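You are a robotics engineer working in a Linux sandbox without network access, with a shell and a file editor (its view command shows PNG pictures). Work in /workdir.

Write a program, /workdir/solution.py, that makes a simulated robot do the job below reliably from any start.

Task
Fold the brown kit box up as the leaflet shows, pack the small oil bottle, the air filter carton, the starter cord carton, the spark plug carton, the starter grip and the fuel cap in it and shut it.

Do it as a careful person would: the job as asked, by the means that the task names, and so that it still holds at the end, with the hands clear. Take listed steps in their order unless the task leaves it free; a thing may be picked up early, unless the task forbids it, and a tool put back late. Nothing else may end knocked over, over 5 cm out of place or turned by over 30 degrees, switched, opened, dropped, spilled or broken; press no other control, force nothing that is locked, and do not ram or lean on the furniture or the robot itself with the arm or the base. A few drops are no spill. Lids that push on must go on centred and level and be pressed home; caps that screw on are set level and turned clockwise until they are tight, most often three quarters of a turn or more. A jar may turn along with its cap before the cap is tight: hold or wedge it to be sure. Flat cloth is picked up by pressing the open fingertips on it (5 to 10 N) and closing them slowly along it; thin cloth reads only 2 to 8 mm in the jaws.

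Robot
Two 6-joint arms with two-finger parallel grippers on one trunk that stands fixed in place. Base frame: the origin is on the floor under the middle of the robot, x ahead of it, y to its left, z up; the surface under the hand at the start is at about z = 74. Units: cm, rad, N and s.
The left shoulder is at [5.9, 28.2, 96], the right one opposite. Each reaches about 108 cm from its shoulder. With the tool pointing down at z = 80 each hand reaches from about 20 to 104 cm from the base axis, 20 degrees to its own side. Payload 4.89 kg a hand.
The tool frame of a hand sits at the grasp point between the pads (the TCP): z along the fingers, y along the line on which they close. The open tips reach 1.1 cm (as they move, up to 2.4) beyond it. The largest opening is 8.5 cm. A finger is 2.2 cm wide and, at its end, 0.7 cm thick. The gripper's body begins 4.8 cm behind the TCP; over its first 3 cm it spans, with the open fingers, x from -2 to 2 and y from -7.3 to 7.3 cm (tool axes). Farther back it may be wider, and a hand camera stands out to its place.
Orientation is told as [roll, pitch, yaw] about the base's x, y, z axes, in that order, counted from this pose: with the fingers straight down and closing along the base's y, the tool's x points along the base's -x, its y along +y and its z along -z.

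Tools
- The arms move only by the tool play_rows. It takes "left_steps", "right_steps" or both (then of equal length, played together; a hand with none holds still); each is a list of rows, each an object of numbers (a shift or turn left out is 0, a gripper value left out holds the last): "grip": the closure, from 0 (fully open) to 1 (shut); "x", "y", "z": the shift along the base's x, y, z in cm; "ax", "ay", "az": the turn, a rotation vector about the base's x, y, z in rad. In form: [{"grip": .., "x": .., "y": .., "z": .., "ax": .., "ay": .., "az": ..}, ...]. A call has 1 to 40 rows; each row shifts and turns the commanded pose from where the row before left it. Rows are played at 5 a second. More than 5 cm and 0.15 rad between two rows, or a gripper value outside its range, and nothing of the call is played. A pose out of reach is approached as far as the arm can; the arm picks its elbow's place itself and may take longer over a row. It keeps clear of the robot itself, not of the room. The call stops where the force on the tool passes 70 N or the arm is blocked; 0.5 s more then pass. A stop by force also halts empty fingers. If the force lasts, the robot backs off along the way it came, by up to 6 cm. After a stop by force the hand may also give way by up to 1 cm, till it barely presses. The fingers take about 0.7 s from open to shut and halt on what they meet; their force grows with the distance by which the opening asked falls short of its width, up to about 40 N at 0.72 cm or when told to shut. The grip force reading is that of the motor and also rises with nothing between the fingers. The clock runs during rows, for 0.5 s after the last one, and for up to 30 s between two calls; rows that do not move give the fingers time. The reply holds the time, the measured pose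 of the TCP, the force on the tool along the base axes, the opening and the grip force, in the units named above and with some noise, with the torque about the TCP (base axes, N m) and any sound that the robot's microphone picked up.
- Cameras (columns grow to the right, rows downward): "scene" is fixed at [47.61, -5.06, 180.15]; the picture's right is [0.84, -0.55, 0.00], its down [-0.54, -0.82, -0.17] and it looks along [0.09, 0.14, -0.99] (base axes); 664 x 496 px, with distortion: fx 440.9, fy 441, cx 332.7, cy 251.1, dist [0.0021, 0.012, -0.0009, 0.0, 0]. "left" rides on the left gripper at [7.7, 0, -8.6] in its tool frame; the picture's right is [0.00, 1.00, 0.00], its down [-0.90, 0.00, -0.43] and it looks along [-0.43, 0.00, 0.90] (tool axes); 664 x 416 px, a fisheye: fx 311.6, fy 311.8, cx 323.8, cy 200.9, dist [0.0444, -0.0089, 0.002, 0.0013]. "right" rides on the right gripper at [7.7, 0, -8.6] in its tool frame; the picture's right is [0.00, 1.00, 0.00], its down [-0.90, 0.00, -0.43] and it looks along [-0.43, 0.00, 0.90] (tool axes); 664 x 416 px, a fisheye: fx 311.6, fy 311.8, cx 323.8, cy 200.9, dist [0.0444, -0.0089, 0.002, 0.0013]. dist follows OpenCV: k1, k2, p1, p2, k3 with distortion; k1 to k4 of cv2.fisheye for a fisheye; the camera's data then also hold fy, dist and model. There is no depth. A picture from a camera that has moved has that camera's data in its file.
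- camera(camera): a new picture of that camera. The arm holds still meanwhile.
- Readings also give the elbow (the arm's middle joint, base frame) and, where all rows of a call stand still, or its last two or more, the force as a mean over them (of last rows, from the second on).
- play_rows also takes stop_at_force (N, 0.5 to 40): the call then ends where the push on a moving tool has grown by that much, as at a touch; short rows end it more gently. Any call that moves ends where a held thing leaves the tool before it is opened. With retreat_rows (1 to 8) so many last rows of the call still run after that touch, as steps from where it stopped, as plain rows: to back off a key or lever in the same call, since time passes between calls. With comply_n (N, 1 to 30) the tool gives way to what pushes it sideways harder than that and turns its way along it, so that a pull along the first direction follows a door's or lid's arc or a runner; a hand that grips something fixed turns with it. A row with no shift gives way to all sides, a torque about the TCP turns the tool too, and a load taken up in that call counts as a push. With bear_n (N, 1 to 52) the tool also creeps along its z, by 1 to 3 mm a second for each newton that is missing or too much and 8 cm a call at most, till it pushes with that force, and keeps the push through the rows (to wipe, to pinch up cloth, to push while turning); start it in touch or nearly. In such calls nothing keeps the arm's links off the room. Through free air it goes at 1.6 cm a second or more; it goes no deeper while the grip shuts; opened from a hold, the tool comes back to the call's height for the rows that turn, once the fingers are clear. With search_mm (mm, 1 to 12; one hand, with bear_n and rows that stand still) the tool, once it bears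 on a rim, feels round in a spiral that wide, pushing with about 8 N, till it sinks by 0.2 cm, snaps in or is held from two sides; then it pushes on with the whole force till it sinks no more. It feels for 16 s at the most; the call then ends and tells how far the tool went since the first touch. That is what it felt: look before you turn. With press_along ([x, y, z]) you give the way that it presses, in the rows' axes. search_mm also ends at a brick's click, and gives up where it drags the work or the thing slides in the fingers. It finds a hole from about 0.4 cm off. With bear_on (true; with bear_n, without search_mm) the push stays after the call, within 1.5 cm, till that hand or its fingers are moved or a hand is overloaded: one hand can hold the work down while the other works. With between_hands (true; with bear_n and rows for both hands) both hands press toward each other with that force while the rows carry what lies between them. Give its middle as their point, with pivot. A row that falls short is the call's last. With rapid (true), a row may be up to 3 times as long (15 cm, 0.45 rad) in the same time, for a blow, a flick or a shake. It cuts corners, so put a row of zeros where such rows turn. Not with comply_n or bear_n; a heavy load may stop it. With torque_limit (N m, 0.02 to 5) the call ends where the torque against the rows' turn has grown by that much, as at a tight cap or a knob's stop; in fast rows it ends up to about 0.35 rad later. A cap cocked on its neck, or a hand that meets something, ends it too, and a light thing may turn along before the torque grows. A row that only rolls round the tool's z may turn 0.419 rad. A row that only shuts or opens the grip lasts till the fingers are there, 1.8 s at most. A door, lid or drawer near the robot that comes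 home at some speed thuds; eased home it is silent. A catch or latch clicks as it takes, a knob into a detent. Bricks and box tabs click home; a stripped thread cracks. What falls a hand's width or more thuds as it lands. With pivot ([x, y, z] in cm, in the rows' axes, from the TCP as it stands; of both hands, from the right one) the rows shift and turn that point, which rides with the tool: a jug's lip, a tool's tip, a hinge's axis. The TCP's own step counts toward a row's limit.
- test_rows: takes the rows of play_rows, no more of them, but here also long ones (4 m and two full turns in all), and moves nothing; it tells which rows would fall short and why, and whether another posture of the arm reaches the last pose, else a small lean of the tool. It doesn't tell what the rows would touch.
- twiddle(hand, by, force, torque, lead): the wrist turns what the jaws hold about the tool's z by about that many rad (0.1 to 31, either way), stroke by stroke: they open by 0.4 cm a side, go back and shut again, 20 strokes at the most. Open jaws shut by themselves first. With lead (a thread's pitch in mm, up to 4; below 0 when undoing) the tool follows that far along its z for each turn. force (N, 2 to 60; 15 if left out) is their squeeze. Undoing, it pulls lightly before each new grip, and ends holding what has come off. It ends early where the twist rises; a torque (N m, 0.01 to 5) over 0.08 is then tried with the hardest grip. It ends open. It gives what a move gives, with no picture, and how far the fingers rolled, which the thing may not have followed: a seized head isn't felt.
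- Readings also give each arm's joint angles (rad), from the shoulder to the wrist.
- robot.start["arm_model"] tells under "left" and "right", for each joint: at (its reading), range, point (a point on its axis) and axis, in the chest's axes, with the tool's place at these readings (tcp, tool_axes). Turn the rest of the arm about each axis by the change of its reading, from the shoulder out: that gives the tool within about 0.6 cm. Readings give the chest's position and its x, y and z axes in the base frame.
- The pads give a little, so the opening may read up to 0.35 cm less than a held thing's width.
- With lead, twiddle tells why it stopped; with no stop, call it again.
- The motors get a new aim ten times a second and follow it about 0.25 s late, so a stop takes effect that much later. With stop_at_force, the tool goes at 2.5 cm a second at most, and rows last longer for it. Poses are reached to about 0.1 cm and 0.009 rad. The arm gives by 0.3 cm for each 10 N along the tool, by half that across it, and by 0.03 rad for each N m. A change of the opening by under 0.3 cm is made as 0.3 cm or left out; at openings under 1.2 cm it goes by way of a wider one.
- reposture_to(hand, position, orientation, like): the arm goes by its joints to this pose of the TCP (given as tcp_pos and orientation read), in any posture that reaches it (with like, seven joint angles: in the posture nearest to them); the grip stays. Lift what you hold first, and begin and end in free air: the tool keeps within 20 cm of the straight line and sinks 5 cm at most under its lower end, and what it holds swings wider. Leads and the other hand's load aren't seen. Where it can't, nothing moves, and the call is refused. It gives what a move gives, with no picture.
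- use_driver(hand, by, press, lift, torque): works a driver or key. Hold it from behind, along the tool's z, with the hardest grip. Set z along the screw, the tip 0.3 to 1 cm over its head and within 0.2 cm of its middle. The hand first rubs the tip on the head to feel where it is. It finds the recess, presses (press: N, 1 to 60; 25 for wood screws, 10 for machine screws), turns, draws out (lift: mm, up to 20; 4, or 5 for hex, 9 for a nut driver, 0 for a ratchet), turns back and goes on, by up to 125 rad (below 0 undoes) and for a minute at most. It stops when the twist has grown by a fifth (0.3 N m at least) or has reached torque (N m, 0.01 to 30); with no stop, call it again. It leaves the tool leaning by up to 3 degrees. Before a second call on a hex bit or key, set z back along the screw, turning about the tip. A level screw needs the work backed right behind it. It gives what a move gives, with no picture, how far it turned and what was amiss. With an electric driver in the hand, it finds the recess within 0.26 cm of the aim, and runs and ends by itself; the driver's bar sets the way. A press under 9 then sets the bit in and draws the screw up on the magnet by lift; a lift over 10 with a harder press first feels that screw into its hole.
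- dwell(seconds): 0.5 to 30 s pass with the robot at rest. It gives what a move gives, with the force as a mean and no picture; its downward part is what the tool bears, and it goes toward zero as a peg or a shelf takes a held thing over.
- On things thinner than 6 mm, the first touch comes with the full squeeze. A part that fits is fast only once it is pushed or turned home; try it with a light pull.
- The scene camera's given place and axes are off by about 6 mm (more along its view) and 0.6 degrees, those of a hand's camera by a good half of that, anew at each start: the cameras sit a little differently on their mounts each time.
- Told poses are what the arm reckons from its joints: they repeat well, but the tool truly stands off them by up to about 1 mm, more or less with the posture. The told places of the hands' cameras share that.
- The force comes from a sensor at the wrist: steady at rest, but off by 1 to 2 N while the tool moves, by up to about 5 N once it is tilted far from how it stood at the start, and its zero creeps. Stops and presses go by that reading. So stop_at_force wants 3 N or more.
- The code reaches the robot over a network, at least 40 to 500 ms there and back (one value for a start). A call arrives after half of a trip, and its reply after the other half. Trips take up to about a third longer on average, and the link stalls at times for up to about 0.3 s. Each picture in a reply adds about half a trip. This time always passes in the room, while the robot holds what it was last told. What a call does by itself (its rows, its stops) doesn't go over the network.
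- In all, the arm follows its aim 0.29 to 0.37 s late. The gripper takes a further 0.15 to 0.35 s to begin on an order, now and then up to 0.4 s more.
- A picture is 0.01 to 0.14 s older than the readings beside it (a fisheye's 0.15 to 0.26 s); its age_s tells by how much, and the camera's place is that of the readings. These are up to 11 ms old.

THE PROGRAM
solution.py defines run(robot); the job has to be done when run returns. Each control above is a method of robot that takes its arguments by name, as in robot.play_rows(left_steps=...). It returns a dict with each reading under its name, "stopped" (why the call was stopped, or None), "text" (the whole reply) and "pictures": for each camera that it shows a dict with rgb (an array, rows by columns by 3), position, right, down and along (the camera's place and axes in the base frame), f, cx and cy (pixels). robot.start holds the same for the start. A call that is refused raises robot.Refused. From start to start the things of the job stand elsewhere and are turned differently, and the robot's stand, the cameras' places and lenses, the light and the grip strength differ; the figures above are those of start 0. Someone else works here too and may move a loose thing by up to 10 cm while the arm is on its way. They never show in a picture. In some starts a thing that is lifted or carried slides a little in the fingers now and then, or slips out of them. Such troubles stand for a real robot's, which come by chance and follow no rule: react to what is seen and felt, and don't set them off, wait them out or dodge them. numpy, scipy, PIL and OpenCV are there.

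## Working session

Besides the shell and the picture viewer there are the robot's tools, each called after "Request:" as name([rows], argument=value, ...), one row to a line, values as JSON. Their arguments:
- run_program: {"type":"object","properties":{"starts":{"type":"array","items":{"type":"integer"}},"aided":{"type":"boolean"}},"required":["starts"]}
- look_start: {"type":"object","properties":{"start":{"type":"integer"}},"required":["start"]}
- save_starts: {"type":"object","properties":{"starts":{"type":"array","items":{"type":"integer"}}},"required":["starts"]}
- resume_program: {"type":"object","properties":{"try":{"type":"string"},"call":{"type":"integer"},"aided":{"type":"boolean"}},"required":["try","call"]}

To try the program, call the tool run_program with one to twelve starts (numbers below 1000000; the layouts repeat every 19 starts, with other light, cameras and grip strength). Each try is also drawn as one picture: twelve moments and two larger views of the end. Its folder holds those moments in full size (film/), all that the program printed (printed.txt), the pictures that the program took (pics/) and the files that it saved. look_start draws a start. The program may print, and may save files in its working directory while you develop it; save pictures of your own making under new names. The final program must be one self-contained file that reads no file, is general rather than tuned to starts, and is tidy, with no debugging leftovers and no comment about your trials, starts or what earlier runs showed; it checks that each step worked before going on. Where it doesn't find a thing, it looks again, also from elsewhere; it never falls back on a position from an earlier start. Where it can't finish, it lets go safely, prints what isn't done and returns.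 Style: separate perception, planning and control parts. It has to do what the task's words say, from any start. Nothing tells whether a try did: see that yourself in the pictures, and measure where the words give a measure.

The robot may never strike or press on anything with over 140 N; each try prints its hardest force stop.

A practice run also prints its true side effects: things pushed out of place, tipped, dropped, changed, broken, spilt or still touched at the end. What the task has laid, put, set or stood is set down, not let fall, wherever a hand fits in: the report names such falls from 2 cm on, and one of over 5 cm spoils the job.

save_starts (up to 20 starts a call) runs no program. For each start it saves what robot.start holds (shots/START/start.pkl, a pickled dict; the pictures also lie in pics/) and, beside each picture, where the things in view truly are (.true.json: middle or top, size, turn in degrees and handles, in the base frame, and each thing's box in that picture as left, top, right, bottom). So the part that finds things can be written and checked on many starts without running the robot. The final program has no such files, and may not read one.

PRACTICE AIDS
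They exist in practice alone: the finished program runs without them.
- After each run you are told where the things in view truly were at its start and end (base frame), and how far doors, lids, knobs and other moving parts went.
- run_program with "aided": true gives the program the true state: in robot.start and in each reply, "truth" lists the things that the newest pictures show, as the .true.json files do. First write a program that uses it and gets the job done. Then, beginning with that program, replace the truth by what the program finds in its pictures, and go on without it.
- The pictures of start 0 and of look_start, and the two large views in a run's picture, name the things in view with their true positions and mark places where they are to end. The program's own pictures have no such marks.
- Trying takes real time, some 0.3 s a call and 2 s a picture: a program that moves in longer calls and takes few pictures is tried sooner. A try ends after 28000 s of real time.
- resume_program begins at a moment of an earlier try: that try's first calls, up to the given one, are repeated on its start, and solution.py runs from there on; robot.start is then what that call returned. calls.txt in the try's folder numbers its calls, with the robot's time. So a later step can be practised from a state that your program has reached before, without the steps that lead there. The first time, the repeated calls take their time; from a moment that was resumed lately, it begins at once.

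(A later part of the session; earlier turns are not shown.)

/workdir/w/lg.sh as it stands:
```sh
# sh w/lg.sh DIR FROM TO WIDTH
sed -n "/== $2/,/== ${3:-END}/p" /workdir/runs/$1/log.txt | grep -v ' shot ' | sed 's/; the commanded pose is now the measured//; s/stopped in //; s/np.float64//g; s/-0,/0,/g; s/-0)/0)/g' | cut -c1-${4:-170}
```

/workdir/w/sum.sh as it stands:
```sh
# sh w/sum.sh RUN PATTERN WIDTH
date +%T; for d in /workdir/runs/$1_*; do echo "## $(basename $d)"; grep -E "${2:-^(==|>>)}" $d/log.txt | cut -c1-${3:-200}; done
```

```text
truly, at the end (base frame, cm): brown kit box wall top middle [57.0, 15.5, 79.2], turned to 90.8 degrees (shut 90.0, open 0.0); brown kit box lid middle [57.1, 7.0, 79.0], turned to 94.1 degrees (shut 90.0, open 0.0); brown kit box front wall middle [57.0, 15.9, 76.7], turned to 89.4 degrees (shut 90.0, open 0.0); brown kit box inner wall middle [57.0, 15.1, 76.7], turned to 88.4 degrees (shut 90.0, open 0.0); brown kit box lid flap middle [57.0, 14.7, 76.7], turned to 85.7 degrees (shut 90.0, open 0.0); brown kit box back wall middle [57.2, -0.6, 76.7], turned to 87.7 degrees (shut 90.0, open 0.0); brown kit box right lid wing middle [47.0, 7.1, 77.0], turned to 93.3 degrees (shut 90.0, open 0.0); brown kit box right side middle [46.4, 7.6, 76.7], turned to 90.0 degrees (shut 90.0, open 0.0); brown kit box left side middle [67.7, 7.8, 76.7], turned to 90.2 degrees (shut 90.0, open 0.0)
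truly, parts that move: brown kit box left lid wing turns from 90 (shut) to 0 (open) degrees: 0 at the start, 0 to 169.8 on the way, 98.3 at the end; brown kit box left back ear turns from 90 (shut) to 0 (open) degrees: 0 at the start, -59.1 to 158.8 on the way, 89.5 at the end; brown kit box lid turns from 90 (shut) to 0 (open) degrees: 0 at the start, -0.4 to 94.1 on the way, 94.1 at the end; brown kit box lid flap turns from 90 (shut) to 0 (open) degrees: 0 at the start, 0 to 119.5 on the way, 85.7 at the end; brown kit box back wall turns from 90 (shut) to 0 (open) degrees: -0 at the start, -0.1 to 90.5 on the way, 87.7 at the end; brown kit box right front ear turns from 90 (shut) to 0 (open) degrees: -0 at the start, -46.9 to 156.4 on the way, 89.6 at the end; brown kit box right side turns from 90 (shut) to 0 (open) degrees: 0 at the start, 0 to 151.6 on the way, 90 at the end; brown kit box left side turns from 90 (shut) to 0 (open) degrees: 0 at the start, 0 to 155.2 on the way, 90.2 at the end
The box is folded, packed and shut.

start 79: the program ran to its end; ended at 591 s after 236 calls; force stops 0; side effects: none; picture: runs/063_start79/film.png
truly, at the start (base frame, cm): brown kit box middle [63.8, 0.4, 74.1], turned 175.0 degrees; small oil bottle middle [67.3, -43.8, 75.0], turned -121.0 degrees; brown kit box inside top [63.8, 0.2, 74.3], turned 175.0 degrees; air filter carton middle [61.5, 29.9, 75.0], turned -140.0 degrees; starter cord carton middle [76.8, 22.8, 75.0], turned 122.0 degrees; spark plug carton middle [50.1, 30.6, 75.1], turned 68.0 degrees; starter grip middle [83.0, -34.8, 74.9], turned 67.0 degrees; fuel cap middle [51.3, -42.6, 75.0], turned -44.0 degrees; brown kit box lid flap middle [61.1, -30.2, 74.1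], turned to 0.0 degrees (shut 90.0, open 0.0); brown kit box lid middle [61.9, -20.4, 74.1], turned to 0.0 degrees (shut 90.0, open 0.0); brown kit box right lid wing middle [49.8, -19.7, 74.1], turned to 0.0 degrees (shut 90.0, open 0.0); brown kit box inner wall middle [65.2, 16.8, 74.1], turned to -0.0 degrees (shut 90.0, open 0.0); brown kit box wall top middle [65.0, 14.0, 74.1], turned to -0.0 degrees (shut 90.0, open 0.0); brown kit box front wall middle [64.7, 11.1, 74.1], turned to -0.0 degrees (shut 90.0, open 0.0); brown kit box right front ear middle [51.6, 12.3, 74.1], turned to -0.0 degrees (shut 90.0, open 0.0); brown kit box left lid wing middle [74.0, -21.8, 74.1], turned to 0.0 degrees (shut 90.0, open 0.0)
truly, at the end (base frame, cm): brown kit box wall top middle [59.0, 8.2, 79.3], turned to 90.1 degrees (shut 90.0, open 0.0); brown kit box lid middle [58.8, -0.1, 79.1], turned to 90.9 degrees (shut 90.0, open 0.0); brown kit box lid flap middle [59.0, 7.5, 76.9], turned to 89.3 degrees (shut 90.0, open 0.0); brown kit box front wall middle [59.0, 8.6, 76.7], turned to 89.4 degrees (shut 90.0, open 0.0); brown kit box inner wall middle [59.0, 7.8, 76.7], turned to 89.1 degrees (shut 90.0, open 0.0); brown kit box back wall middle [58.6, -7.8, 76.7], turned to 90.1 degrees (shut 90.0, open 0.0); brown kit box right lid wing middle [48.7, 0.4, 77.2], turned to 93.8 degrees (shut 90.0, open 0.0); brown kit box right side middle [48.1, 0.6, 76.7], turned to 89.3 degrees (shut 90.0, open 0.0); brown kit box left side middle [69.5, 0.1, 76.7], turned to 89.3 degrees (shut 90.0, open 0.0); box leaflet middle [96.6, 6.5, 87.3], turned -106.0 degrees
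truly, parts that move: brown kit box lid flap turns from 90 (shut) to 0 (open) degrees: 0 at the start, 0 to 120.4 on the way, 89.3 at the end; brown kit box lid turns from 90 (shut) to 0 (open) degrees: 0 at the start, -0.4 to 90.9 on the way, 90.9 at the end; brown kit box right lid wing turns from 90 (shut) to 0 (open) degrees: 0 at the start, 0 to 164 on the way, 93.8 at the end; brown kit box inner wall turns from 90 (shut) to 0 (open) degrees: -0 at the start, -0 to 109.4 on the way, 89.1 at the end; brown kit box wall top turns from 90 (shut) to 0 (open) degrees: -0 at the start, -0 to 97.7 on the way, 90.1 at the end; brown kit box front wall turns from 90 (shut) to 0 (open) degrees: -0 at the start, -0 to 90.5 on the way, 89.4 at the end; brown kit box right front ear turns from 90 (shut) to 0 (open) degrees: -0 at the start, -42.6 to 159.1 on the way, 89.6 at the end; brown kit box left lid wing turns from 90 (shut) to 0 (open) degrees: 0 at the start, 0 to 165.4 on the way, 94.7 at the end
The box is folded, packed and shut.

start 80: the program ran to its end; ended at 707 s after 262 calls; force stops 0; side effects: none; picture: runs/063_start80/film.png
truly, at the start (base frame, cm): brown kit box middle [64.4, 8.4, 74.1], turned -179.0 degrees; small oil bottle middle [76.1, -42.4, 75.0], turned 160.0 degrees; brown kit box inside top [64.4, 8.2, 74.3], turned -179.0 degrees; air filter carton middle [81.6, 31.7, 75.0], turned 82.0 degrees; starter cord carton middle [56.7, 35.0, 75.0], turned 38.0 degrees; spark plug carton middle [48.7, 31.8, 75.1], turned 99.0 degrees; starter grip middle [81.1, -28.2, 74.9], turned -42.0 degrees; fuel cap middle [56.1, -30.8, 75.0], turned -113.0 degrees; brown kit box inner wall middle [64.2, 24.9, 74.1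], turned to -0.0 degrees (shut 90.0, open 0.0); brown kit box lid flap middle [64.7, -22.3, 74.1], turned to 0.0 degrees (shut 90.0, open 0.0); brown kit box wall top middle [64.2, 22.0, 74.1], turned to -0.0 degrees (shut 90.0, open 0.0); brown kit box front wall middle [64.3, 19.1, 74.1], turned to -0.0 degrees (shut 90.0, open 0.0); brown kit box lid middle [64.6, -12.5, 74.1], turned to 0.0 degrees (shut 90.0, open 0.0); brown kit box left front ear middle [77.5, 19.3, 74.1], turned to -0.0 degrees (shut 90.0, open 0.0); brown kit box right front ear middle [51.1, 19.0, 74.1], turned to -0.0 degrees (shut 90.0, open 0.0); brown kit box right lid wing middle [52.4, -13.0, 74.1], turned to 0.0 degrees (shut 90.0, open 0.0)
truly, at the end (base frame, cm): brown kit box wall top middle [53.3, 15.7, 79.2], turned to 91.8 degrees (shut 90.0, open 0.0); brown kit box lid middle [53.4, 7.2, 79.3], turned to 92.1 degrees (shut 90.0, open 0.0); brown kit box lid flap middle [53.3, 14.9, 77.2], turned to 87.6 degrees (shut 90.0, open 0.0); brown kit box front wall middle [53.3, 16.1, 76.7], turned to 89.4 degrees (shut 90.0, open 0.0); brown kit box inner wall middle [53.3, 15.3, 76.7], turned to 87.4 degrees (shut 90.0, open 0.0); brown kit box back wall middle [53.5, -0.4, 76.7], turned to 87.5 degrees (shut 90.0, open 0.0); brown kit box right lid wing middle [43.3, 7.4, 77.3], turned to 94.0 degrees (shut 90.0, open 0.0); brown kit box right side middle [42.7, 7.7, 76.7], turned to 89.4 degrees (shut 90.0, open 0.0); brown kit box left side middle [64.0, 8.0, 76.7], turned to 89.4 degrees (shut 90.0, open 0.0)
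truly, parts that move: brown kit box inner wall turns from 90 (shut) to 0 (open) degrees: -0 at the start, -0 to 109.6 on the way, 87.4 at the end; brown kit box lid flap turns from 90 (shut) to 0 (open) degrees: 0 at the start, 0 to 122.3 on the way, 87.6 at the end; brown kit box wall top turns from 90 (shut) to 0 (open) degrees: -0 at the start, -0 to 97.5 on the way, 91.8 at the end; brown kit box front wall turns from 90 (shut) to 0 (open) degrees: -0 at the start, -0.1 to 90.5 on the way, 89.4 at the end; brown kit box lid turns from 90 (shut) to 0 (open) degrees: 0 at the start, -0.3 to 92.1 on the way, 92.1 at the end; brown kit box left front ear turns from 90 (shut) to 0 (open) degrees: -0 at the start, -57.3 to 159 on the way, 89.6 at the end; brown kit box right front ear turns from 90 (shut) to 0 (open) degrees: -0 at the start, -50.3 to 158.1 on the way, 89.6 at the end; brown kit box right lid wing turns from 90 (shut) to 0 (open) degrees: 0 at the start, 0 to 163.1 on the way, 94 at the end
The box is folded, packed and shut.

start 81: the program ran to its end; ended at 581 s after 226 calls; force stops 0; side effects: none; picture: runs/063_start81/film.png
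truly, at the start (base frame, cm): brown kit box middle [54.6, 2.2, 74.1], turned 167.0 degrees; small oil bottle middle [42.4, -40.8, 75.0], turned -146.0 degrees; brown kit box inside top [54.6, 2.0, 74.3], turned 167.0 degrees; air filter carton middle [58.6, 30.6, 75.0], turned -59.0 degrees; starter cord carton middle [73.0, 26.2, 75.0], turned 52.0 degrees; spark plug carton middle [39.4, 35.7, 75.1], turned 80.0 degrees; starter grip middle [62.6, -35.5, 74.9], turned 147.0 degrees; fuel cap middle [71.4, -33.5, 75.0], turned 179.0 degrees; brown kit box left lid wing middle [61.6, -21.3, 74.1], turned to 0.0 degrees (shut 90.0, open 0.0); brown kit box inner wall middle [58.4, 18.2, 74.1], turned to -0.0 degrees (shut 90.0, open 0.0); brown kit box wall top middle [57.8, 15.4, 74.1], turned to -0.0 degrees (shut 90.0, open 0.0); brown kit box front wall middle [57.1, 12.6, 74.1], turned to -0.0 degrees (shut 90.0, open 0.0); brown kit box left back ear middle [65.0, -11.2, 74.1], turned to 0.0 degrees (shut 90.0, open 0.0); brown kit box lid flap middle [47.6, -27.7, 74.1], turned to 0.0 degrees (shut 90.0, open 0.0); brown kit box right front ear middle [44.3, 15.7, 74.1], turned to -0.0 degrees (shut 90.0, open 0.0); brown kit box left front ear middle [70.0, 9.6, 74.1], turned to -0.0 degrees (shut 90.0, open 0.0)
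truly, at the end (base frame, cm): brown kit box wall top middle [49.1, 10.1, 79.2], turned to 90.6 degrees (shut 90.0, open 0.0); brown kit box lid middle [48.8, 1.6, 79.3], turned to 92.0 degrees (shut 90.0, open 0.0); brown kit box lid flap middle [49.0, 9.3, 77.3], turned to 87.6 degrees (shut 90.0, open 0.0); brown kit box front wall middle [49.1, 10.5, 76.7], turned to 89.4 degrees (shut 90.0, open 0.0); brown kit box inner wall middle [49.0, 9.7, 76.7], turned to 88.6 degrees (shut 90.0, open 0.0); brown kit box back wall middle [48.6, -6.0, 76.7], turned to 87.5 degrees (shut 90.0, open 0.0); brown kit box right lid wing middle [38.8, 2.2, 77.4], turned to 94.1 degrees (shut 90.0, open 0.0); brown kit box left side middle [59.5, 2.0, 76.7], turned to 89.3 degrees (shut 90.0, open 0.0); brown kit box right side middle [38.1, 2.6, 76.7], turned to 89.3 degrees (shut 90.0, open 0.0); box leaflet middle [85.3, -2.9, 87.3], turned -90.0 degrees
truly, parts that move: brown kit box left lid wing turns from 90 (shut) to 0 (open) degrees: 0 at the start, 0 to 166.3 on the way, 95.9 at the end; brown kit box inner wall turns from 90 (shut) to 0 (open) degrees: -0 at the start, -0 to 110.2 on the way, 88.6 at the end; brown kit box wall top turns from 90 (shut) to 0 (open) degrees: -0 at the start, -0 to 97.6 on the way, 90.6 at the end; brown kit box front wall turns from 90 (shut) to 0 (open) degrees: -0 at the start, -0.1 to 90.5 on the way, 89.4 at the end; brown kit box left back ear turns from 90 (shut) to 0 (open) degrees: 0 at the start, -62.7 to 158.4 on the way, 89.4 at the end; brown kit box lid flap turns from 90 (shut) to 0 (open) degrees: 0 at the start, 0 to 123.8 on the way, 87.6 at the end; brown kit box right front ear turns from 90 (shut) to 0 (open) degrees: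 -0 at the start, -51.2 to 158.1 on the way, 89.6 at the end; brown kit box left front ear turns from 90 (shut) to 0 (open) degrees: -0 at the start, -62.8 to 161.7 on the way, 89.6 at the end
The box is folded, packed and shut.

start 82: the program ran to its end; ended at 640 s after 242 calls; force stops 0; side effects: none; picture: runs/063_start82/film.png
truly, at the start (base frame, cm): brown kit box middle [59.8, -9.1, 74.1], turned -8.0 degrees; small oil bottle middle [52.9, -35.0, 75.0], turned -68.0 degrees; brown kit box inside top [59.9, -9.0, 74.3], turned -8.0 degrees; air filter carton middle [45.6, 30.6, 75.0], turned -67.0 degrees; starter cord carton middle [54.8, 41.4, 75.0], turned -17.0 degrees; spark plug carton middle [62.0, 31.6, 75.1], turned 65.0 degrees; starter grip middle [62.6, -43.1, 74.9], turned 172.0 degrees; fuel cap middle [77.9, -29.3, 75.0], turned -168.0 degrees; brown kit box left lid wing middle [50.6, 13.6, 74.1], turned to 0.0 degrees (shut 90.0, open 0.0); brown kit box inner wall middle [57.6, -25.4, 74.1], turned to -0.0 degrees (shut 90.0, open 0.0); brown kit box right front ear middle [71.5, -21.6, 74.1], turned to -0.0 degrees (shut 90.0, open 0.0); brown kit box lid middle [62.6, 11.6, 74.1], turned to 0.0 degrees (shut 90.0, open 0.0); brown kit box wall top middle [58.0, -22.6, 74.1], turned to -0.0 degrees (shut 90.0, open 0.0); brown kit box lid flap middle [64.0, 21.3, 74.1], turned to 0.0 degrees (shut 90.0, open 0.0); brown kit box left back ear middle [48.2, 3.2, 74.1], turned to 0.0 degrees (shut 90.0, open 0.0); brown kit box front wall middle [58.4, -19.8, 74.1], turned to -0.0 degrees (shut 90.0, open 0.0)
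truly, at the end (base frame, cm): brown kit box wall top middle [52.5, -15.8, 79.2], turned to 91.1 degrees (shut 90.0, open 0.0); brown kit box lid middle [52.8, -7.3, 79.3], turned to 92.1 degrees (shut 90.0, open 0.0); brown kit box lid flap middle [52.5, -15.0, 77.2], turned to 87.0 degrees (shut 90.0, open 0.0); brown kit box front wall middle [52.5, -16.2, 76.7], turned to 89.5 degrees (shut 90.0, open 0.0); brown kit box inner wall middle [52.5, -15.5, 76.7], turned to 88.5 degrees (shut 90.0, open 0.0); brown kit box back wall middle [53.1, 0.3, 76.7], turned to 87.5 degrees (shut 90.0, open 0.0); brown kit box left lid wing middle [42.7, -7.2, 77.3], turned to 93.1 degrees (shut 90.0, open 0.0); brown kit box right side middle [63.5, -8.4, 76.7], turned to 89.3 degrees (shut 90.0, open 0.0); brown kit box left side middle [42.1, -7.6, 76.7], turned to 89.3 degrees (shut 90.0, open 0.0)
truly, parts that move: brown kit box left lid wing turns from 90 (shut) to 0 (open) degrees: 0 at the start, 0 to 162.2 on the way, 93.1 at the end; brown kit box inner wall turns from 90 (shut) to 0 (open) degrees: -0 at the start, -0 to 109 on the way, 88.5 at the end; brown kit box right front ear turns from 90 (shut) to 0 (open) degrees: -0 at the start, -58.2 to 158.1 on the way, 89.6 at the end; brown kit box lid turns from 90 (shut) to 0 (open) degrees: 0 at the start, -0.3 to 92.1 on the way, 92.1 at the end; brown kit box wall top turns from 90 (shut) to 0 (open) degrees: -0 at the start, -0 to 97.7 on the way, 91.1 at the end; brown kit box lid flap turns from 90 (shut) to 0 (open) degrees: 0 at the start, 0 to 120.6 on the way, 87 at the end; brown kit box left back ear turns from 90 (shut) to 0 (open) degrees: 0 at the start, -48.2 to 158.8 on the way, 89.4 at the end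; brown kit box front wall turns from 90 (shut) to 0 (open) degrees: -0 at the start, -0.1 to 90.5 on the way, 89.5 at the end
The box is folded, packed and shut.

start 83: the program ran to its end; ended at 640 s after 273 calls; force stops 0; side effects: none; picture: runs/063_start83/film.png
truly, at the start (base frame, cm): brown kit box middle [59.9, 16.8, 74.1], turned 160.0 degrees; small oil bottle middle [47.8, -20.8, 75.0], turned 26.0 degrees; brown kit box inside top [59.8, 16.7, 74.3], turned 160.0 degrees; air filter carton middle [45.1, 41.6, 75.0], turned 171.0 degrees; starter cord carton middle [64.2, 43.1, 75.0], turned 100.0 degrees; spark plug carton middle [63.1, 56.3, 75.1], turned 55.0 degrees; starter grip middle [50.8, -29.6, 74.9], turned 27.0 degrees; fuel cap middle [64.1, -21.2, 75.0], turned 122.0 degrees; brown kit box inner wall middle [65.4, 32.3, 74.1], turned to -0.0 degrees (shut 90.0, open 0.0); brown kit box wall top middle [64.4, 29.7, 74.1], turned to -0.0 degrees (shut 90.0, open 0.0); brown kit box front wall middle [63.5, 26.9, 74.1], turned to -0.0 degrees (shut 90.0, open 0.0); brown kit box right front ear middle [51.0, 31.4, 74.1], turned to -0.0 degrees (shut 90.0, open 0.0); brown kit box lid flap middle [49.5, -12.0, 74.1], turned to 0.0 degrees (shut 90.0, open 0.0); brown kit box lid middle [52.8, -2.9, 74.1], turned to 0.0 degrees (shut 90.0, open 0.0); brown kit box left lid wing middle [64.1, -7.3, 74.1], turned to 0.0 degrees (shut 90.0, open 0.0); brown kit box left front ear middle [75.9, 22.5, 74.1], turned to -0.0 degrees (shut 90.0, open 0.0)
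truly, at the end (base frame, cm): brown kit box wall top middle [53.4, 17.0, 79.2], turned to 90.6 degrees (shut 90.0, open 0.0); brown kit box lid middle [53.2, 8.4, 79.3], turned to 92.0 degrees (shut 90.0, open 0.0); brown kit box lid flap middle [53.4, 16.1, 77.3], turned to 87.6 degrees (shut 90.0, open 0.0); brown kit box front wall middle [53.4, 17.3, 76.7], turned to 89.4 degrees (shut 90.0, open 0.0); brown kit box inner wall middle [53.4, 16.6, 76.7], turned to 88.6 degrees (shut 90.0, open 0.0); brown kit box back wall middle [53.1, 0.9, 76.7], turned to 87.5 degrees (shut 90.0, open 0.0); brown kit box right lid wing middle [43.2, 8.9, 77.4], turned to 94.8 degrees (shut 90.0, open 0.0); brown kit box left side middle [63.9, 8.9, 76.7], turned to 89.3 degrees (shut 90.0, open 0.0); brown kit box right side middle [42.6, 9.3, 76.7], turned to 89.3 degrees (shut 90.0, open 0.0); box leaflet middle [90.9, 5.9, 87.3], turned -83.0 degrees
truly, parts that move: brown kit box inner wall turns from 90 (shut) to 0 (open) degrees: -0 at the start, -0 to 110 on the way, 88.6 at the end; brown kit box wall top turns from 90 (shut) to 0 (open) degrees: -0 at the start, -0 to 97.5 on the way, 90.6 at the end; brown kit box front wall turns from 90 (shut) to 0 (open) degrees: -0 at the start, -0.1 to 90.5 on the way, 89.4 at the end; brown kit box right front ear turns from 90 (shut) to 0 (open) degrees: -0 at the start, -53.5 to 157.7 on the way, 89.6 at the end; brown kit box lid flap turns from 90 (shut) to 0 (open) degrees: 0 at the start, 0 to 124.6 on the way, 87.6 at the end; brown kit box lid turns from 90 (shut) to 0 (open) degrees: 0 at the start, -0.3 to 92 on the way, 92 at the end; brown kit box left lid wing turns from 90 (shut) to 0 (open) degrees: 0 at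 the start, 0 to 166.6 on the way, 96.1 at the end; brown kit box left front ear turns from 90 (shut) to 0 (open) degrees: -0 at the start, -54.6 to 158.8 on the way, 89.6 at the end
The box is folded, packed and shut.

start 84: the program ran to its end; ended at 635 s after 250 calls; force stops 0; side effects: none; picture: runs/063_start84/film.png
truly, at the start (base frame, cm): brown kit box middle [69.1, 8.6, 74.1], turned 175.0 degrees; small oil bottle middle [78.0, -36.3, 75.0], turned -96.0 degrees; brown kit box inside top [69.1, 8.4, 74.3], turned 175.0 degrees; air filter carton middle [82.7, 39.7, 75.0], turned 70.0 degrees; starter cord carton middle [55.5, 41.2, 75.0], turned 100.0 degrees; spark plug carton middle [59.0, 33.1, 75.1], turned -10.0 degrees; starter grip middle [84.4, -32.3, 74.9], turned -78.0 degrees; fuel cap middle [57.5, -28.2, 75.0], turned 150.0 degrees; brown kit box right front ear middle [56.8, 20.4, 74.1], turned to -0.0 degrees (shut 90.0, open 0.0); brown kit box inner wall middle [70.4, 25.0, 74.1], turned to -0.0 degrees (shut 90.0, open 0.0); brown kit box right lid wing middle [55.2, -11.6, 74.1], turned to 0.0 degrees (shut 90.0, open 0.0); brown kit box wall top middle [70.2, 22.1, 74.1], turned to -0.0 degrees (shut 90.0, open 0.0); brown kit box front wall middle [70.0, 19.2, 74.1], turned to -0.0 degrees (shut 90.0, open 0.0); brown kit box lid middle [67.3, -12.3, 74.1], turned to 0.0 degrees (shut 90.0, open 0.0); brown kit box right back ear middle [55.0, -1.0, 74.1], turned to 0.0 degrees (shut 90.0, open 0.0); brown kit box lid flap middle [66.5, -22.0, 74.1], turned to 0.0 degrees (shut 90.0, open 0.0)
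truly, at the end (base frame, cm): brown kit box wall top middle [57.3, 15.9, 79.3], turned to 90.5 degrees (shut 90.0, open 0.0); brown kit box lid middle [57.4, 7.4, 79.3], turned to 92.1 degrees (shut 90.0, open 0.0); brown kit box lid flap middle [57.3, 15.1, 77.2], turned to 87.6 degrees (shut 90.0, open 0.0); brown kit box front wall middle [57.3, 16.3, 76.7], turned to 89.4 degrees (shut 90.0, open 0.0); brown kit box inner wall middle [57.3, 15.6, 76.7], turned to 88.7 degrees (shut 90.0, open 0.0); brown kit box back wall middle [57.5, -0.2, 76.7], turned to 87.5 degrees (shut 90.0, open 0.0); brown kit box left side middle [68.1, 8.3, 76.7], turned to 89.4 degrees (shut 90.0, open 0.0); brown kit box right side middle [46.7, 7.9, 76.7], turned to 89.3 degrees (shut 90.0, open 0.0)
truly, parts that move: brown kit box right front ear turns from 90 (shut) to 0 (open) degrees: -0 at the start, -43.2 to 158.1 on the way, 89.6 at the end; brown kit box inner wall turns from 90 (shut) to 0 (open) degrees: -0 at the start, -0 to 109 on the way, 88.7 at the end; brown kit box right lid wing turns from 90 (shut) to 0 (open) degrees: 0 at the start, 0 to 163.2 on the way, 94.1 at the end; brown kit box wall top turns from 90 (shut) to 0 (open) degrees: -0 at the start, -0 to 97.7 on the way, 90.5 at the end; brown kit box front wall turns from 90 (shut) to 0 (open) degrees: -0 at the start, -0.1 to 90.5 on the way, 89.4 at the end; brown kit box lid turns from 90 (shut) to 0 (open) degrees: 0 at the start, -0.3 to 92.1 on the way, 92.1 at the end; brown kit box right back ear turns from 90 (shut) to 0 (open) degrees: 0 at the start, -43.1 to 159.2 on the way, 89.4 at the end; brown kit box lid flap turns from 90 (shut) to 0 (open) degrees: 0 at the start, 0 to 123.5 on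 the way, 87.6 at the end
The box is folded, packed and shut.

start 85: the program ran to its end; ended at 703 s after 299 calls; force stops 0; side effects: none; picture: runs/063_start85/film.png
truly, at the start (base frame, cm): brown kit box middle [75.9, 3.4, 74.1], turned -169.0 degrees; small oil bottle middle [102.8, -32.1, 75.0], turned -74.0 degrees; brown kit box inside top [75.9, 3.2, 74.3], turned -169.0 degrees; air filter carton middle [67.9, 34.6, 75.0], turned -171.0 degrees; starter cord carton middle [94.5, 47.8, 75.0], turned 85.0 degrees; spark plug carton middle [79.7, 36.7, 75.1], turned 48.0 degrees; starter grip middle [63.6, -37.9, 74.9], turned 40.0 degrees; fuel cap middle [60.2, -19.4, 75.0], turned 80.0 degrees; brown kit box right lid wing middle [67.8, -19.7, 74.1], turned to 0.0 degrees (shut 90.0, open 0.0); brown kit box lid flap middle [81.5, -26.8, 74.1], turned to 0.0 degrees (shut 90.0, open 0.0); brown kit box right front ear middle [60.9, 11.5, 74.1], turned to -0.0 degrees (shut 90.0, open 0.0); brown kit box lid middle [79.7, -17.2, 74.1], turned to 0.0 degrees (shut 90.0, open 0.0); brown kit box inner wall middle [72.9, 19.5, 74.1], turned to -0.0 degrees (shut 90.0, open 0.0); brown kit box wall top middle [73.4, 16.8, 74.1], turned to -0.0 degrees (shut 90.0, open 0.0); brown kit box front wall middle [73.9, 13.9, 74.1], turned to -0.0 degrees (shut 90.0, open 0.0); brown kit box right back ear middle [64.9, -9.5, 74.1], turned to 0.0 degrees (shut 90.0, open 0.0)
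truly, at the end (base frame, cm): brown kit box wall top middle [67.5, 11.2, 79.3], turned to 90.2 degrees (shut 90.0, open 0.0); brown kit box lid middle [67.6, 2.7, 79.3], turned to 92.1 degrees (shut 90.0, open 0.0); brown kit box lid flap middle [67.5, 10.4, 77.2], turned to 87.5 degrees (shut 90.0, open 0.0); brown kit box inner wall middle [67.5, 10.9, 76.7], turned to 89.0 degrees (shut 90.0, open 0.0); brown kit box front wall middle [67.5, 11.6, 76.7], turned to 89.4 degrees (shut 90.0, open 0.0); brown kit box back wall middle [67.7, -4.9, 76.7], turned to 87.5 degrees (shut 90.0, open 0.0); brown kit box right side middle [56.9, 3.2, 76.7], turned to 89.2 degrees (shut 90.0, open 0.0); brown kit box left side middle [78.3, 3.5, 76.7], turned to 89.2 degrees (shut 90.0, open 0.0); box leaflet middle [106.2, 19.4, 87.3], turned -70.0 degrees
truly, parts that move: brown kit box right lid wing turns from 90 (shut) to 0 (open) degrees: 0 at the start, 0 to 161.9 on the way, 92.5 at the end; brown kit box lid flap turns from 90 (shut) to 0 (open) degrees: 0 at the start, 0 to 120.7 on the way, 87.5 at the end; brown kit box right front ear turns from 90 (shut) to 0 (open) degrees: -0 at the start, -39.6 to 158.6 on the way, 89.6 at the end; brown kit box lid turns from 90 (shut) to 0 (open) degrees: 0 at the start, -0.4 to 92.1 on the way, 92.1 at the end; brown kit box inner wall turns from 90 (shut) to 0 (open) degrees: -0 at the start, -0 to 108.8 on the way, 89 at the end; brown kit box wall top turns from 90 (shut) to 0 (open) degrees: -0 at the start, -0 to 97.9 on the way, 90.2 at the end; brown kit box front wall turns from 90 (shut) to 0 (open) degrees: -0 at the start, -0.1 to 90.5 on the way, 89.4 at the end; brown kit box right back ear turns from 90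 (shut) to 0 (open) degrees: 0 at the start, -39.6 to 159.2 on the way, 89.4 at the end
The box is folded, packed and shut.

start 86: the program ran to its end; ended at 702 s after 260 calls; force stops 0; side effects: none; picture: runs/063_start86/film.png
truly, at the start (base frame, cm): brown kit box middle [62.2, 14.7, 74.1], turned 153.0 degrees; small oil bottle middle [58.9, -26.6, 75.0], turned -137.0 degrees; brown kit box inside top [62.2, 14.6, 74.3], turned 153.0 degrees; air filter carton middle [57.0, 41.1, 75.0], turned -179.0 degrees; starter cord carton middle [60.6, 48.9, 75.0], turned 172.0 degrees; spark plug carton middle [78.2, 40.0, 75.1], turned 133.0 degrees; starter grip middle [74.5, -9.3, 74.9], turned 175.0 degrees; fuel cap middle [70.9, -41.7, 75.0], turned -156.0 degrees; brown kit box lid middle [52.9, -4.0, 74.1], turned to -0.0 degrees (shut 90.0, open 0.0); brown kit box lid flap middle [48.5, -12.7, 74.1], turned to 0.0 degrees (shut 90.0, open 0.0); brown kit box left lid wing middle [63.6, -9.7, 74.1], turned to 0.0 degrees (shut 90.0, open 0.0); brown kit box right front ear middle [55.3, 30.3, 74.1], turned to -0.0 degrees (shut 90.0, open 0.0); brown kit box back wall middle [57.4, 5.2, 74.1], turned to -0.0 degrees (shut 90.0, open 0.0); brown kit box left back ear middle [69.3, -0.7, 74.1], turned to 0.0 degrees (shut 90.0, open 0.0); brown kit box right lid wing middle [41.8, 1.2, 74.1], turned to 0.0 degrees (shut 90.0, open 0.0); brown kit box right side middle [50.4, 20.7, 74.1], turned to 0.0 degrees (shut 90.0, open 0.0)
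truly, at the end (base frame, cm): brown kit box wall top middle [57.8, 15.8, 79.2], turned to 91.1 degrees (shut 90.0, open 0.0); brown kit box lid middle [57.8, 7.2, 79.3], turned to 92.1 degrees (shut 90.0, open 0.0); brown kit box lid flap middle [57.8, 15.0, 77.2], turned to 87.5 degrees (shut 90.0, open 0.0); brown kit box front wall middle [57.8, 16.1, 76.7], turned to 89.4 degrees (shut 90.0, open 0.0); brown kit box inner wall middle [57.8, 15.4, 76.7], turned to 88.1 degrees (shut 90.0, open 0.0); brown kit box back wall middle [57.7, -0.3, 76.7], turned to 87.5 degrees (shut 90.0, open 0.0); brown kit box right lid wing middle [47.7, 7.6, 77.3], turned to 95.2 degrees (shut 90.0, open 0.0); brown kit box right side middle [47.1, 7.9, 76.7], turned to 89.7 degrees (shut 90.0, open 0.0); brown kit box left side middle [68.4, 7.9, 76.7], turned to 89.3 degrees (shut 90.0, open 0.0); brown kit box right back ear middle [49.9, 0.1, 76.7], turned to 89.4 degrees (shut 90.0, open 0.0); box leaflet middle [95.4, -2.3, 87.3], turned -97.0 degrees
truly, parts that move: brown kit box lid turns from 90 (shut) to 0 (open) degrees: -0 at the start, -0.4 to 92.1 on the way, 92.1 at the end; brown kit box lid flap turns from 90 (shut) to 0 (open) degrees: 0 at the start, 0 to 121.7 on the way, 87.5 at the end; brown kit box left lid wing turns from 90 (shut) to 0 (open) degrees: 0 at the start, 0 to 167.2 on the way, 96.8 at the end; brown kit box right front ear turns from 90 (shut) to 0 (open) degrees: -0 at the start, -56.3 to 157.3 on the way, 89.6 at the end; brown kit box back wall turns from 90 (shut) to 0 (open) degrees: -0 at the start, -0.1 to 90.5 on the way, 87.5 at the end; brown kit box left back ear turns from 90 (shut) to 0 (open) degrees: 0 at the start, -48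 to 158.3 on the way, 89.4 at the end; brown kit box right lid wing turns from 90 (shut) to 0 (open) degrees: 0 at the start, 0 to 165.2 on the way, 95.2 at the end; brown kit box right side turns from 90 (shut) to 0 (open) degrees: 0 at the start, 0 to 154.2 on the way, 89.7 at the end
The box is folded, packed and shut.
```

```bash
cd /workdir; sh w/sum.sh 063 '^== (END|FAIL|CRASH|parts)' 170; for d in runs/063*; do sed -n '/== pack/,/== shut/p' $d/log.txt | grep 'left the tool' | sed "s|^|$d |" | cut -c1-100; done
```

```text
16:23:41
## 063_start75
== END t 778 iw=90 wt=90 lf=88 fw=89 rfe=90 lid=92 lfe=90 llw=95 box=(63.5, 6.6, 74.1, 179.0, 0) rlw=95 rs=89 bw=88 ls=89 rbe=89 lbe=89
== parts oil[-4.7, 3.4, 1.3] filt[6.1, 2.7, 1.3] cord[-6.1, -2.8, 1.3] plug[1.5, -2.1, 1.4] star[6.0, -3.1, 1.2] fuel[-2.1, -2.2, 1.3]
## 063_start76
== END t 708 lfe=90 iw=89 wt=90 fw=89 rbe=90 rlw=95 ls=89 rs=89 box=(62.9, 6.8, 74.1, -180.0, 0) lid=92 rfe=90 lf=89 bw=89 llw=94 lbe=90
== parts oil[-4.8, 3.3, 1.3] filt[6.2, 2.7, 1.3] cord[-5.9, -2.8, 1.3] plug[1.6, -2.0, 1.4] star[6.1, -2.9, 1.2] fuel[-2.0, -2.3, 1.3]
## 063_start77
== END t 717 rlw=93 rfe=90 rbe=90 rs=89 iw=89 wt=90 fw=89 lid=91 box=(58.8, 7.9, 74.1, -178.0, 0) lf=89 lfe=90 bw=90 llw=97 ls=90 lbe=90
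== parts oil[-5.0, 3.3, 1.3] filt[6.2, 2.7, 1.3] cord[-6.0, -2.9, 1.3] plug[1.5, -2.3, 1.4] star[6.0, -3.0, 1.2] fuel[-2.2, -2.0, 1.3]
## 063_start78
== END t 617 llw=98 lbe=90 lid=94 lf=86 bw=88 rfe=90 rs=90 ls=90 box=(57.1, 7.7, 74.1, -179.0, 0) fw=89 wt=91 iw=88 lfe=90 rbe=90 rlw=94
== parts oil[-4.5, 3.5, 1.3] filt[6.1, 2.6, 1.3] cord[-6.0, -2.8, 1.3] plug[1.6, -2.1, 1.4] star[5.9, -3.1, 1.2] fuel[-1.9, -2.3, 1.3]
## 063_start79
== END t 591 lf=89 lid=91 rlw=95 iw=89 wt=90 fw=89 rfe=90 llw=95 box=(58.8, 0.4, 74.1, 179.0, 0) lbe=90 bw=90 rs=89 ls=89 lfe=90 rbe=90
== parts oil[-4.8, 3.5, 1.3] filt[6.0, 2.8, 1.3] cord[-6.1, -2.7, 1.3] plug[1.5, -2.0, 1.4] star[6.1, -2.9, 1.2] fuel[-2.1, -2.0, 1.3]
## 063_start80
== END t 706 iw=87 lf=88 wt=92 fw=89 lid=92 lfe=90 rfe=90 rlw=94 box=(53.4, 7.9, 74.1, -179.0, 0) llw=97 ls=89 rs=89 rbe=89 bw=88 lbe=89
== parts oil[-4.6, 3.5, 1.3] filt[6.1, 2.7, 1.3] cord[-6.0, -2.9, 1.3] plug[1.6, -2.1, 1.4] star[5.9, -3.1, 1.2] fuel[-2.1, -2.1, 1.3]
## 063_start81
== END t 580 llw=96 iw=89 wt=91 fw=89 lbe=89 lf=88 rfe=90 lfe=90 box=(48.8, 2.3, 74.1, 178.0, 0) lid=92 bw=88 rlw=94 rs=89 ls=89 rbe=89
== parts oil[-4.8, 3.3, 1.3] filt[5.8, 2.9, 1.3] cord[-6.0, -2.8, 1.3] plug[1.5, -2.0, 1.4] star[6.0, -2.9, 1.2] fuel[-1.9, -2.2, 1.3]
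## 063_start82
== END t 639 llw=94 iw=88 rfe=90 lid=92 wt=91 lf=87 lbe=89 fw=90 box=(52.8, -8.0, 74.1, -2.0, 0) rs=89 rlw=96 lfe=90 ls=89 bw=88 rbe=89
== parts oil[-4.8, 3.3, 1.3] filt[6.1, 2.7, 1.3] cord[-6.0, -2.9, 1.3] plug[1.6, -2.1, 1.4] star[6.1, -3.0, 1.2] fuel[-1.8, -2.2, 1.3]
## 063_start83
== END t 640 iw=89 wt=91 fw=89 rfe=90 lf=88 lid=92 llw=96 lfe=90 box=(53.2, 9.1, 74.1, 179.0, 0) ls=89 lbe=89 rs=89 rbe=89 rlw=95 bw=88
== parts oil[-4.9, 3.4, 1.3] filt[6.1, 2.7, 1.3] cord[-6.1, -2.9, 1.3] plug[1.4, -2.2, 1.4] star[5.9, -2.9, 1.2] fuel[-2.1, -2.1, 1.3]
## 063_start84
== END t 634 rfe=90 iw=89 rlw=94 wt=90 fw=89 lid=92 rbe=89 lf=88 box=(57.4, 8.1, 74.1, -179.0, 0) llw=95 lfe=90 rs=89 ls=89 bw=88 lbe=89
== parts oil[-4.7, 3.4, 1.3] filt[6.2, 2.8, 1.3] cord[-6.0, -2.8, 1.3] plug[1.6, -2.0, 1.4] star[6.0, -3.1, 1.2] fuel[-2.1, -2.2, 1.3]
## 063_start85
== END t 703 rlw=92 lf=88 rfe=90 lid=92 iw=89 wt=90 fw=89 rbe=89 box=(67.6, 3.4, 74.1, -179.0, 0) lfe=90 rs=89 bw=88 llw=94 lbe=89 ls=89
== parts oil[-4.8, 3.2, 1.3] filt[6.0, 2.8, 1.3] cord[-5.9, -2.7, 1.3] plug[1.7, -1.9, 1.4] star[6.0, -3.3, 1.2] fuel[-2.0, -2.1, 1.3]
## 063_start86
== END t 701 lid=92 lf=88 llw=97 rfe=90 bw=88 lbe=89 rlw=96 rs=90 box=(57.8, 7.9, 74.1, 180.0, 0) fw=89 wt=91 iw=88 lfe=90 ls=89 rbe=89
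== parts oil[-4.9, 3.1, 1.3] filt[6.2, 2.7, 1.3] cord[-6.0, -2.8, 1.3] plug[1.6, -2.2, 1.4] star[6.0, -3.1, 1.2] fuel[-2.1, -2.2, 1.3]
runs/063_start75 #183  484s R(-17.5,19.2,12.5) F(1,-0,1) g2.3/0 !! stopped in row 13 (right hand): t
runs/063_start77 #205  534s L(4.2,-29.3,10.9) F(1,0,-1) g1.5/0 !! stopped in row 5 (left hand): the 
runs/063_start85 #188  471s L(2.3,-13.6,11.0) F(-0,1,-1) g3.6/0 !! stopped in row 15 (left hand): th
```

```bash
cd /workdir; sh w/sum.sh 063 '>> (open.*\[-?1|sharpen False|find.*(NONE|#))|>> front [0-1] ' 130 | sed 's/np.float64//g; s/array//'; grep -h '>> front' runs/063*/log.txt | tr '\n' ';'; echo; for d in runs/063*; do echo $d $(grep '^== [a-z_]* call' $d/log.txt | awk '{print $2,$4}' | awk 'NR>1{printf "%s:%d ",substr(p,1,8),$2-q}{p=$1;q=$2}'); done
```

```text
16:24:09
## 063_start75
>> find starter grip NONE (([-17.62,  22.13,   0.9 ]), -1, 0)
>> find starter grip#0 -0.2,0.0,-1/0.90 (([-18.13,  29.08,   0.9 ]), 6, 0)
>> find starter grip#0 -0.2,-0.0,-1/0.90 (([-18.13,  29.08,   0.9 ]), 6, 0)
>> find starter grip#0 -0.2,-0.5,0/0.78 (([ 6.01, -3.17,  1.2 ]), -90, 0)
>> find starter grip#0 -0.1,-0.4,-1/0.78 (([ 6.01, -3.13,  1.2 ]), -90, 0)
## 063_start76
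>> sharpen False err(1.2,-1.4,-15.0) [0.08]
## 063_start77
>> open a side wall [1]
>> find spark plug carton NONE (([  4.89, -30.1 ,   1.1 ]), 38, 0)
## 063_start78
## 063_start79
## 063_start80
## 063_start81
## 063_start82
## 063_start83
## 063_start84
## 063_start85
>> find air filter carton NONE (([ -4.15, -40.79,   1.  ]), 5, 0)
>> find air filter carton NONE (([  0.76, -20.01,   1.  ]), 2, 0)
>> find air filter carton#0 -0.0,-0.0,0/0.96 (([  0.76, -20.01,   1.  ]), 2, 0)
>> find air filter carton#0 -0.0,-0.0,0/0.95 (([  0.76, -20.01,   1.  ]), 2, 0)
>> find air filter carton#1 -0.1,-0.7,-1/0.92 (([5.95, 2.64, 1.3 ]), 0, 0)
>> find air filter carton#0 -0.3,0.3,-3/0.92 (([5.97, 2.62, 1.3 ]), 0, 0)
## 063_start86
>> find oil bottle#1 -0.1,-0.3,1/1.00 (([-18.86,  43.34,   1.  ]), 71, 0)
>> find oil bottle#1 -0.1,-0.2,-1/1.00 (([-2.02, 40.23,  1.  ]), 44, 0)
>> find oil bottle#0 -0.0,-0.0,0/0.90 (([-4.8 ,  2.95,  1.3 ]), 0, 0)
>> find oil bottle#0 0.0,-0.1,1/0.87 (([-4.86,  2.98,  1.3 ]), 0, 0)
>> front 2 1.0 0.95;>> front 2 1.0 1.0;>> front 2 1.0 1.0;>> front 2 1.0 1.0;>> front 2 1.0 0.98;>> front 2 1.0 0.89;>> front 2 1.0 1.0;>> front 2 1.0 1.0;>> front 2 1.0 0.95;>> front 2 1.0 1.0;>> front 2 1.0 1.0;>> front 2 1.0 1.0;
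runs/063_start75 survey:10 clear_wo:0 square_b:6 gather:0 clear_wo:0 fold_sid:22 fold_ear:19 fold_fro:15 crease_l:34 raise_li:7 pack:193
runs/063_start76 survey:10 clear_wo:24 square_b:18 gather:0 clear_wo:0 fold_sid:22 fold_ear:19 fold_fro:16 crease_l:34 raise_li:7 pack:93
runs/063_start77 survey:10 clear_wo:12 square_b:6 gather:0 clear_wo:0 fold_sid:46 fold_ear:19 fold_fro:16 crease_l:34 raise_li:7 pack:126
runs/063_start78 survey:10 clear_wo:12 square_b:5 gather:0 clear_wo:0 fold_sid:22 fold_ear:19 fold_fro:16 crease_l:34 raise_li:7 pack:93
runs/063_start79 survey:10 clear_wo:0 square_b:6 gather:0 clear_wo:0 fold_sid:22 fold_ear:19 fold_fro:16 crease_l:34 raise_li:7 pack:103
runs/063_start80 survey:10 clear_wo:36 square_b:6 gather:0 clear_wo:0 fold_sid:22 fold_ear:19 fold_fro:16 crease_l:34 raise_li:7 pack:93
runs/063_start81 survey:10 clear_wo:0 square_b:6 gather:0 clear_wo:0 fold_sid:22 fold_ear:19 fold_fro:16 crease_l:34 raise_li:7 pack:93
runs/063_start82 survey:10 clear_wo:12 square_b:6 gather:0 clear_wo:0 fold_sid:22 fold_ear:19 fold_fro:16 crease_l:38 raise_li:7 pack:93
runs/063_start83 survey:10 clear_wo:46 square_b:6 gather:0 clear_wo:0 fold_sid:22 fold_ear:19 fold_fro:16 crease_l:34 raise_li:7 pack:93
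runs/063_start84 survey:10 clear_wo:24 square_b:6 gather:0 clear_wo:0 fold_sid:22 fold_ear:19 fold_fro:16 crease_l:34 raise_li:7 pack:93
runs/063_start85 survey:10 clear_wo:12 square_b:11 gather:12 clear_wo:0 fold_sid:22 fold_ear:19 fold_fro:16 crease_l:34 raise_li:7 pack:137
runs/063_start86 survey:10 clear_wo:33 square_b:6 gather:0 clear_wo:0 fold_sid:22 fold_ear:19 fold_fro:17 crease_l:34 raise_li:7 pack:93
```

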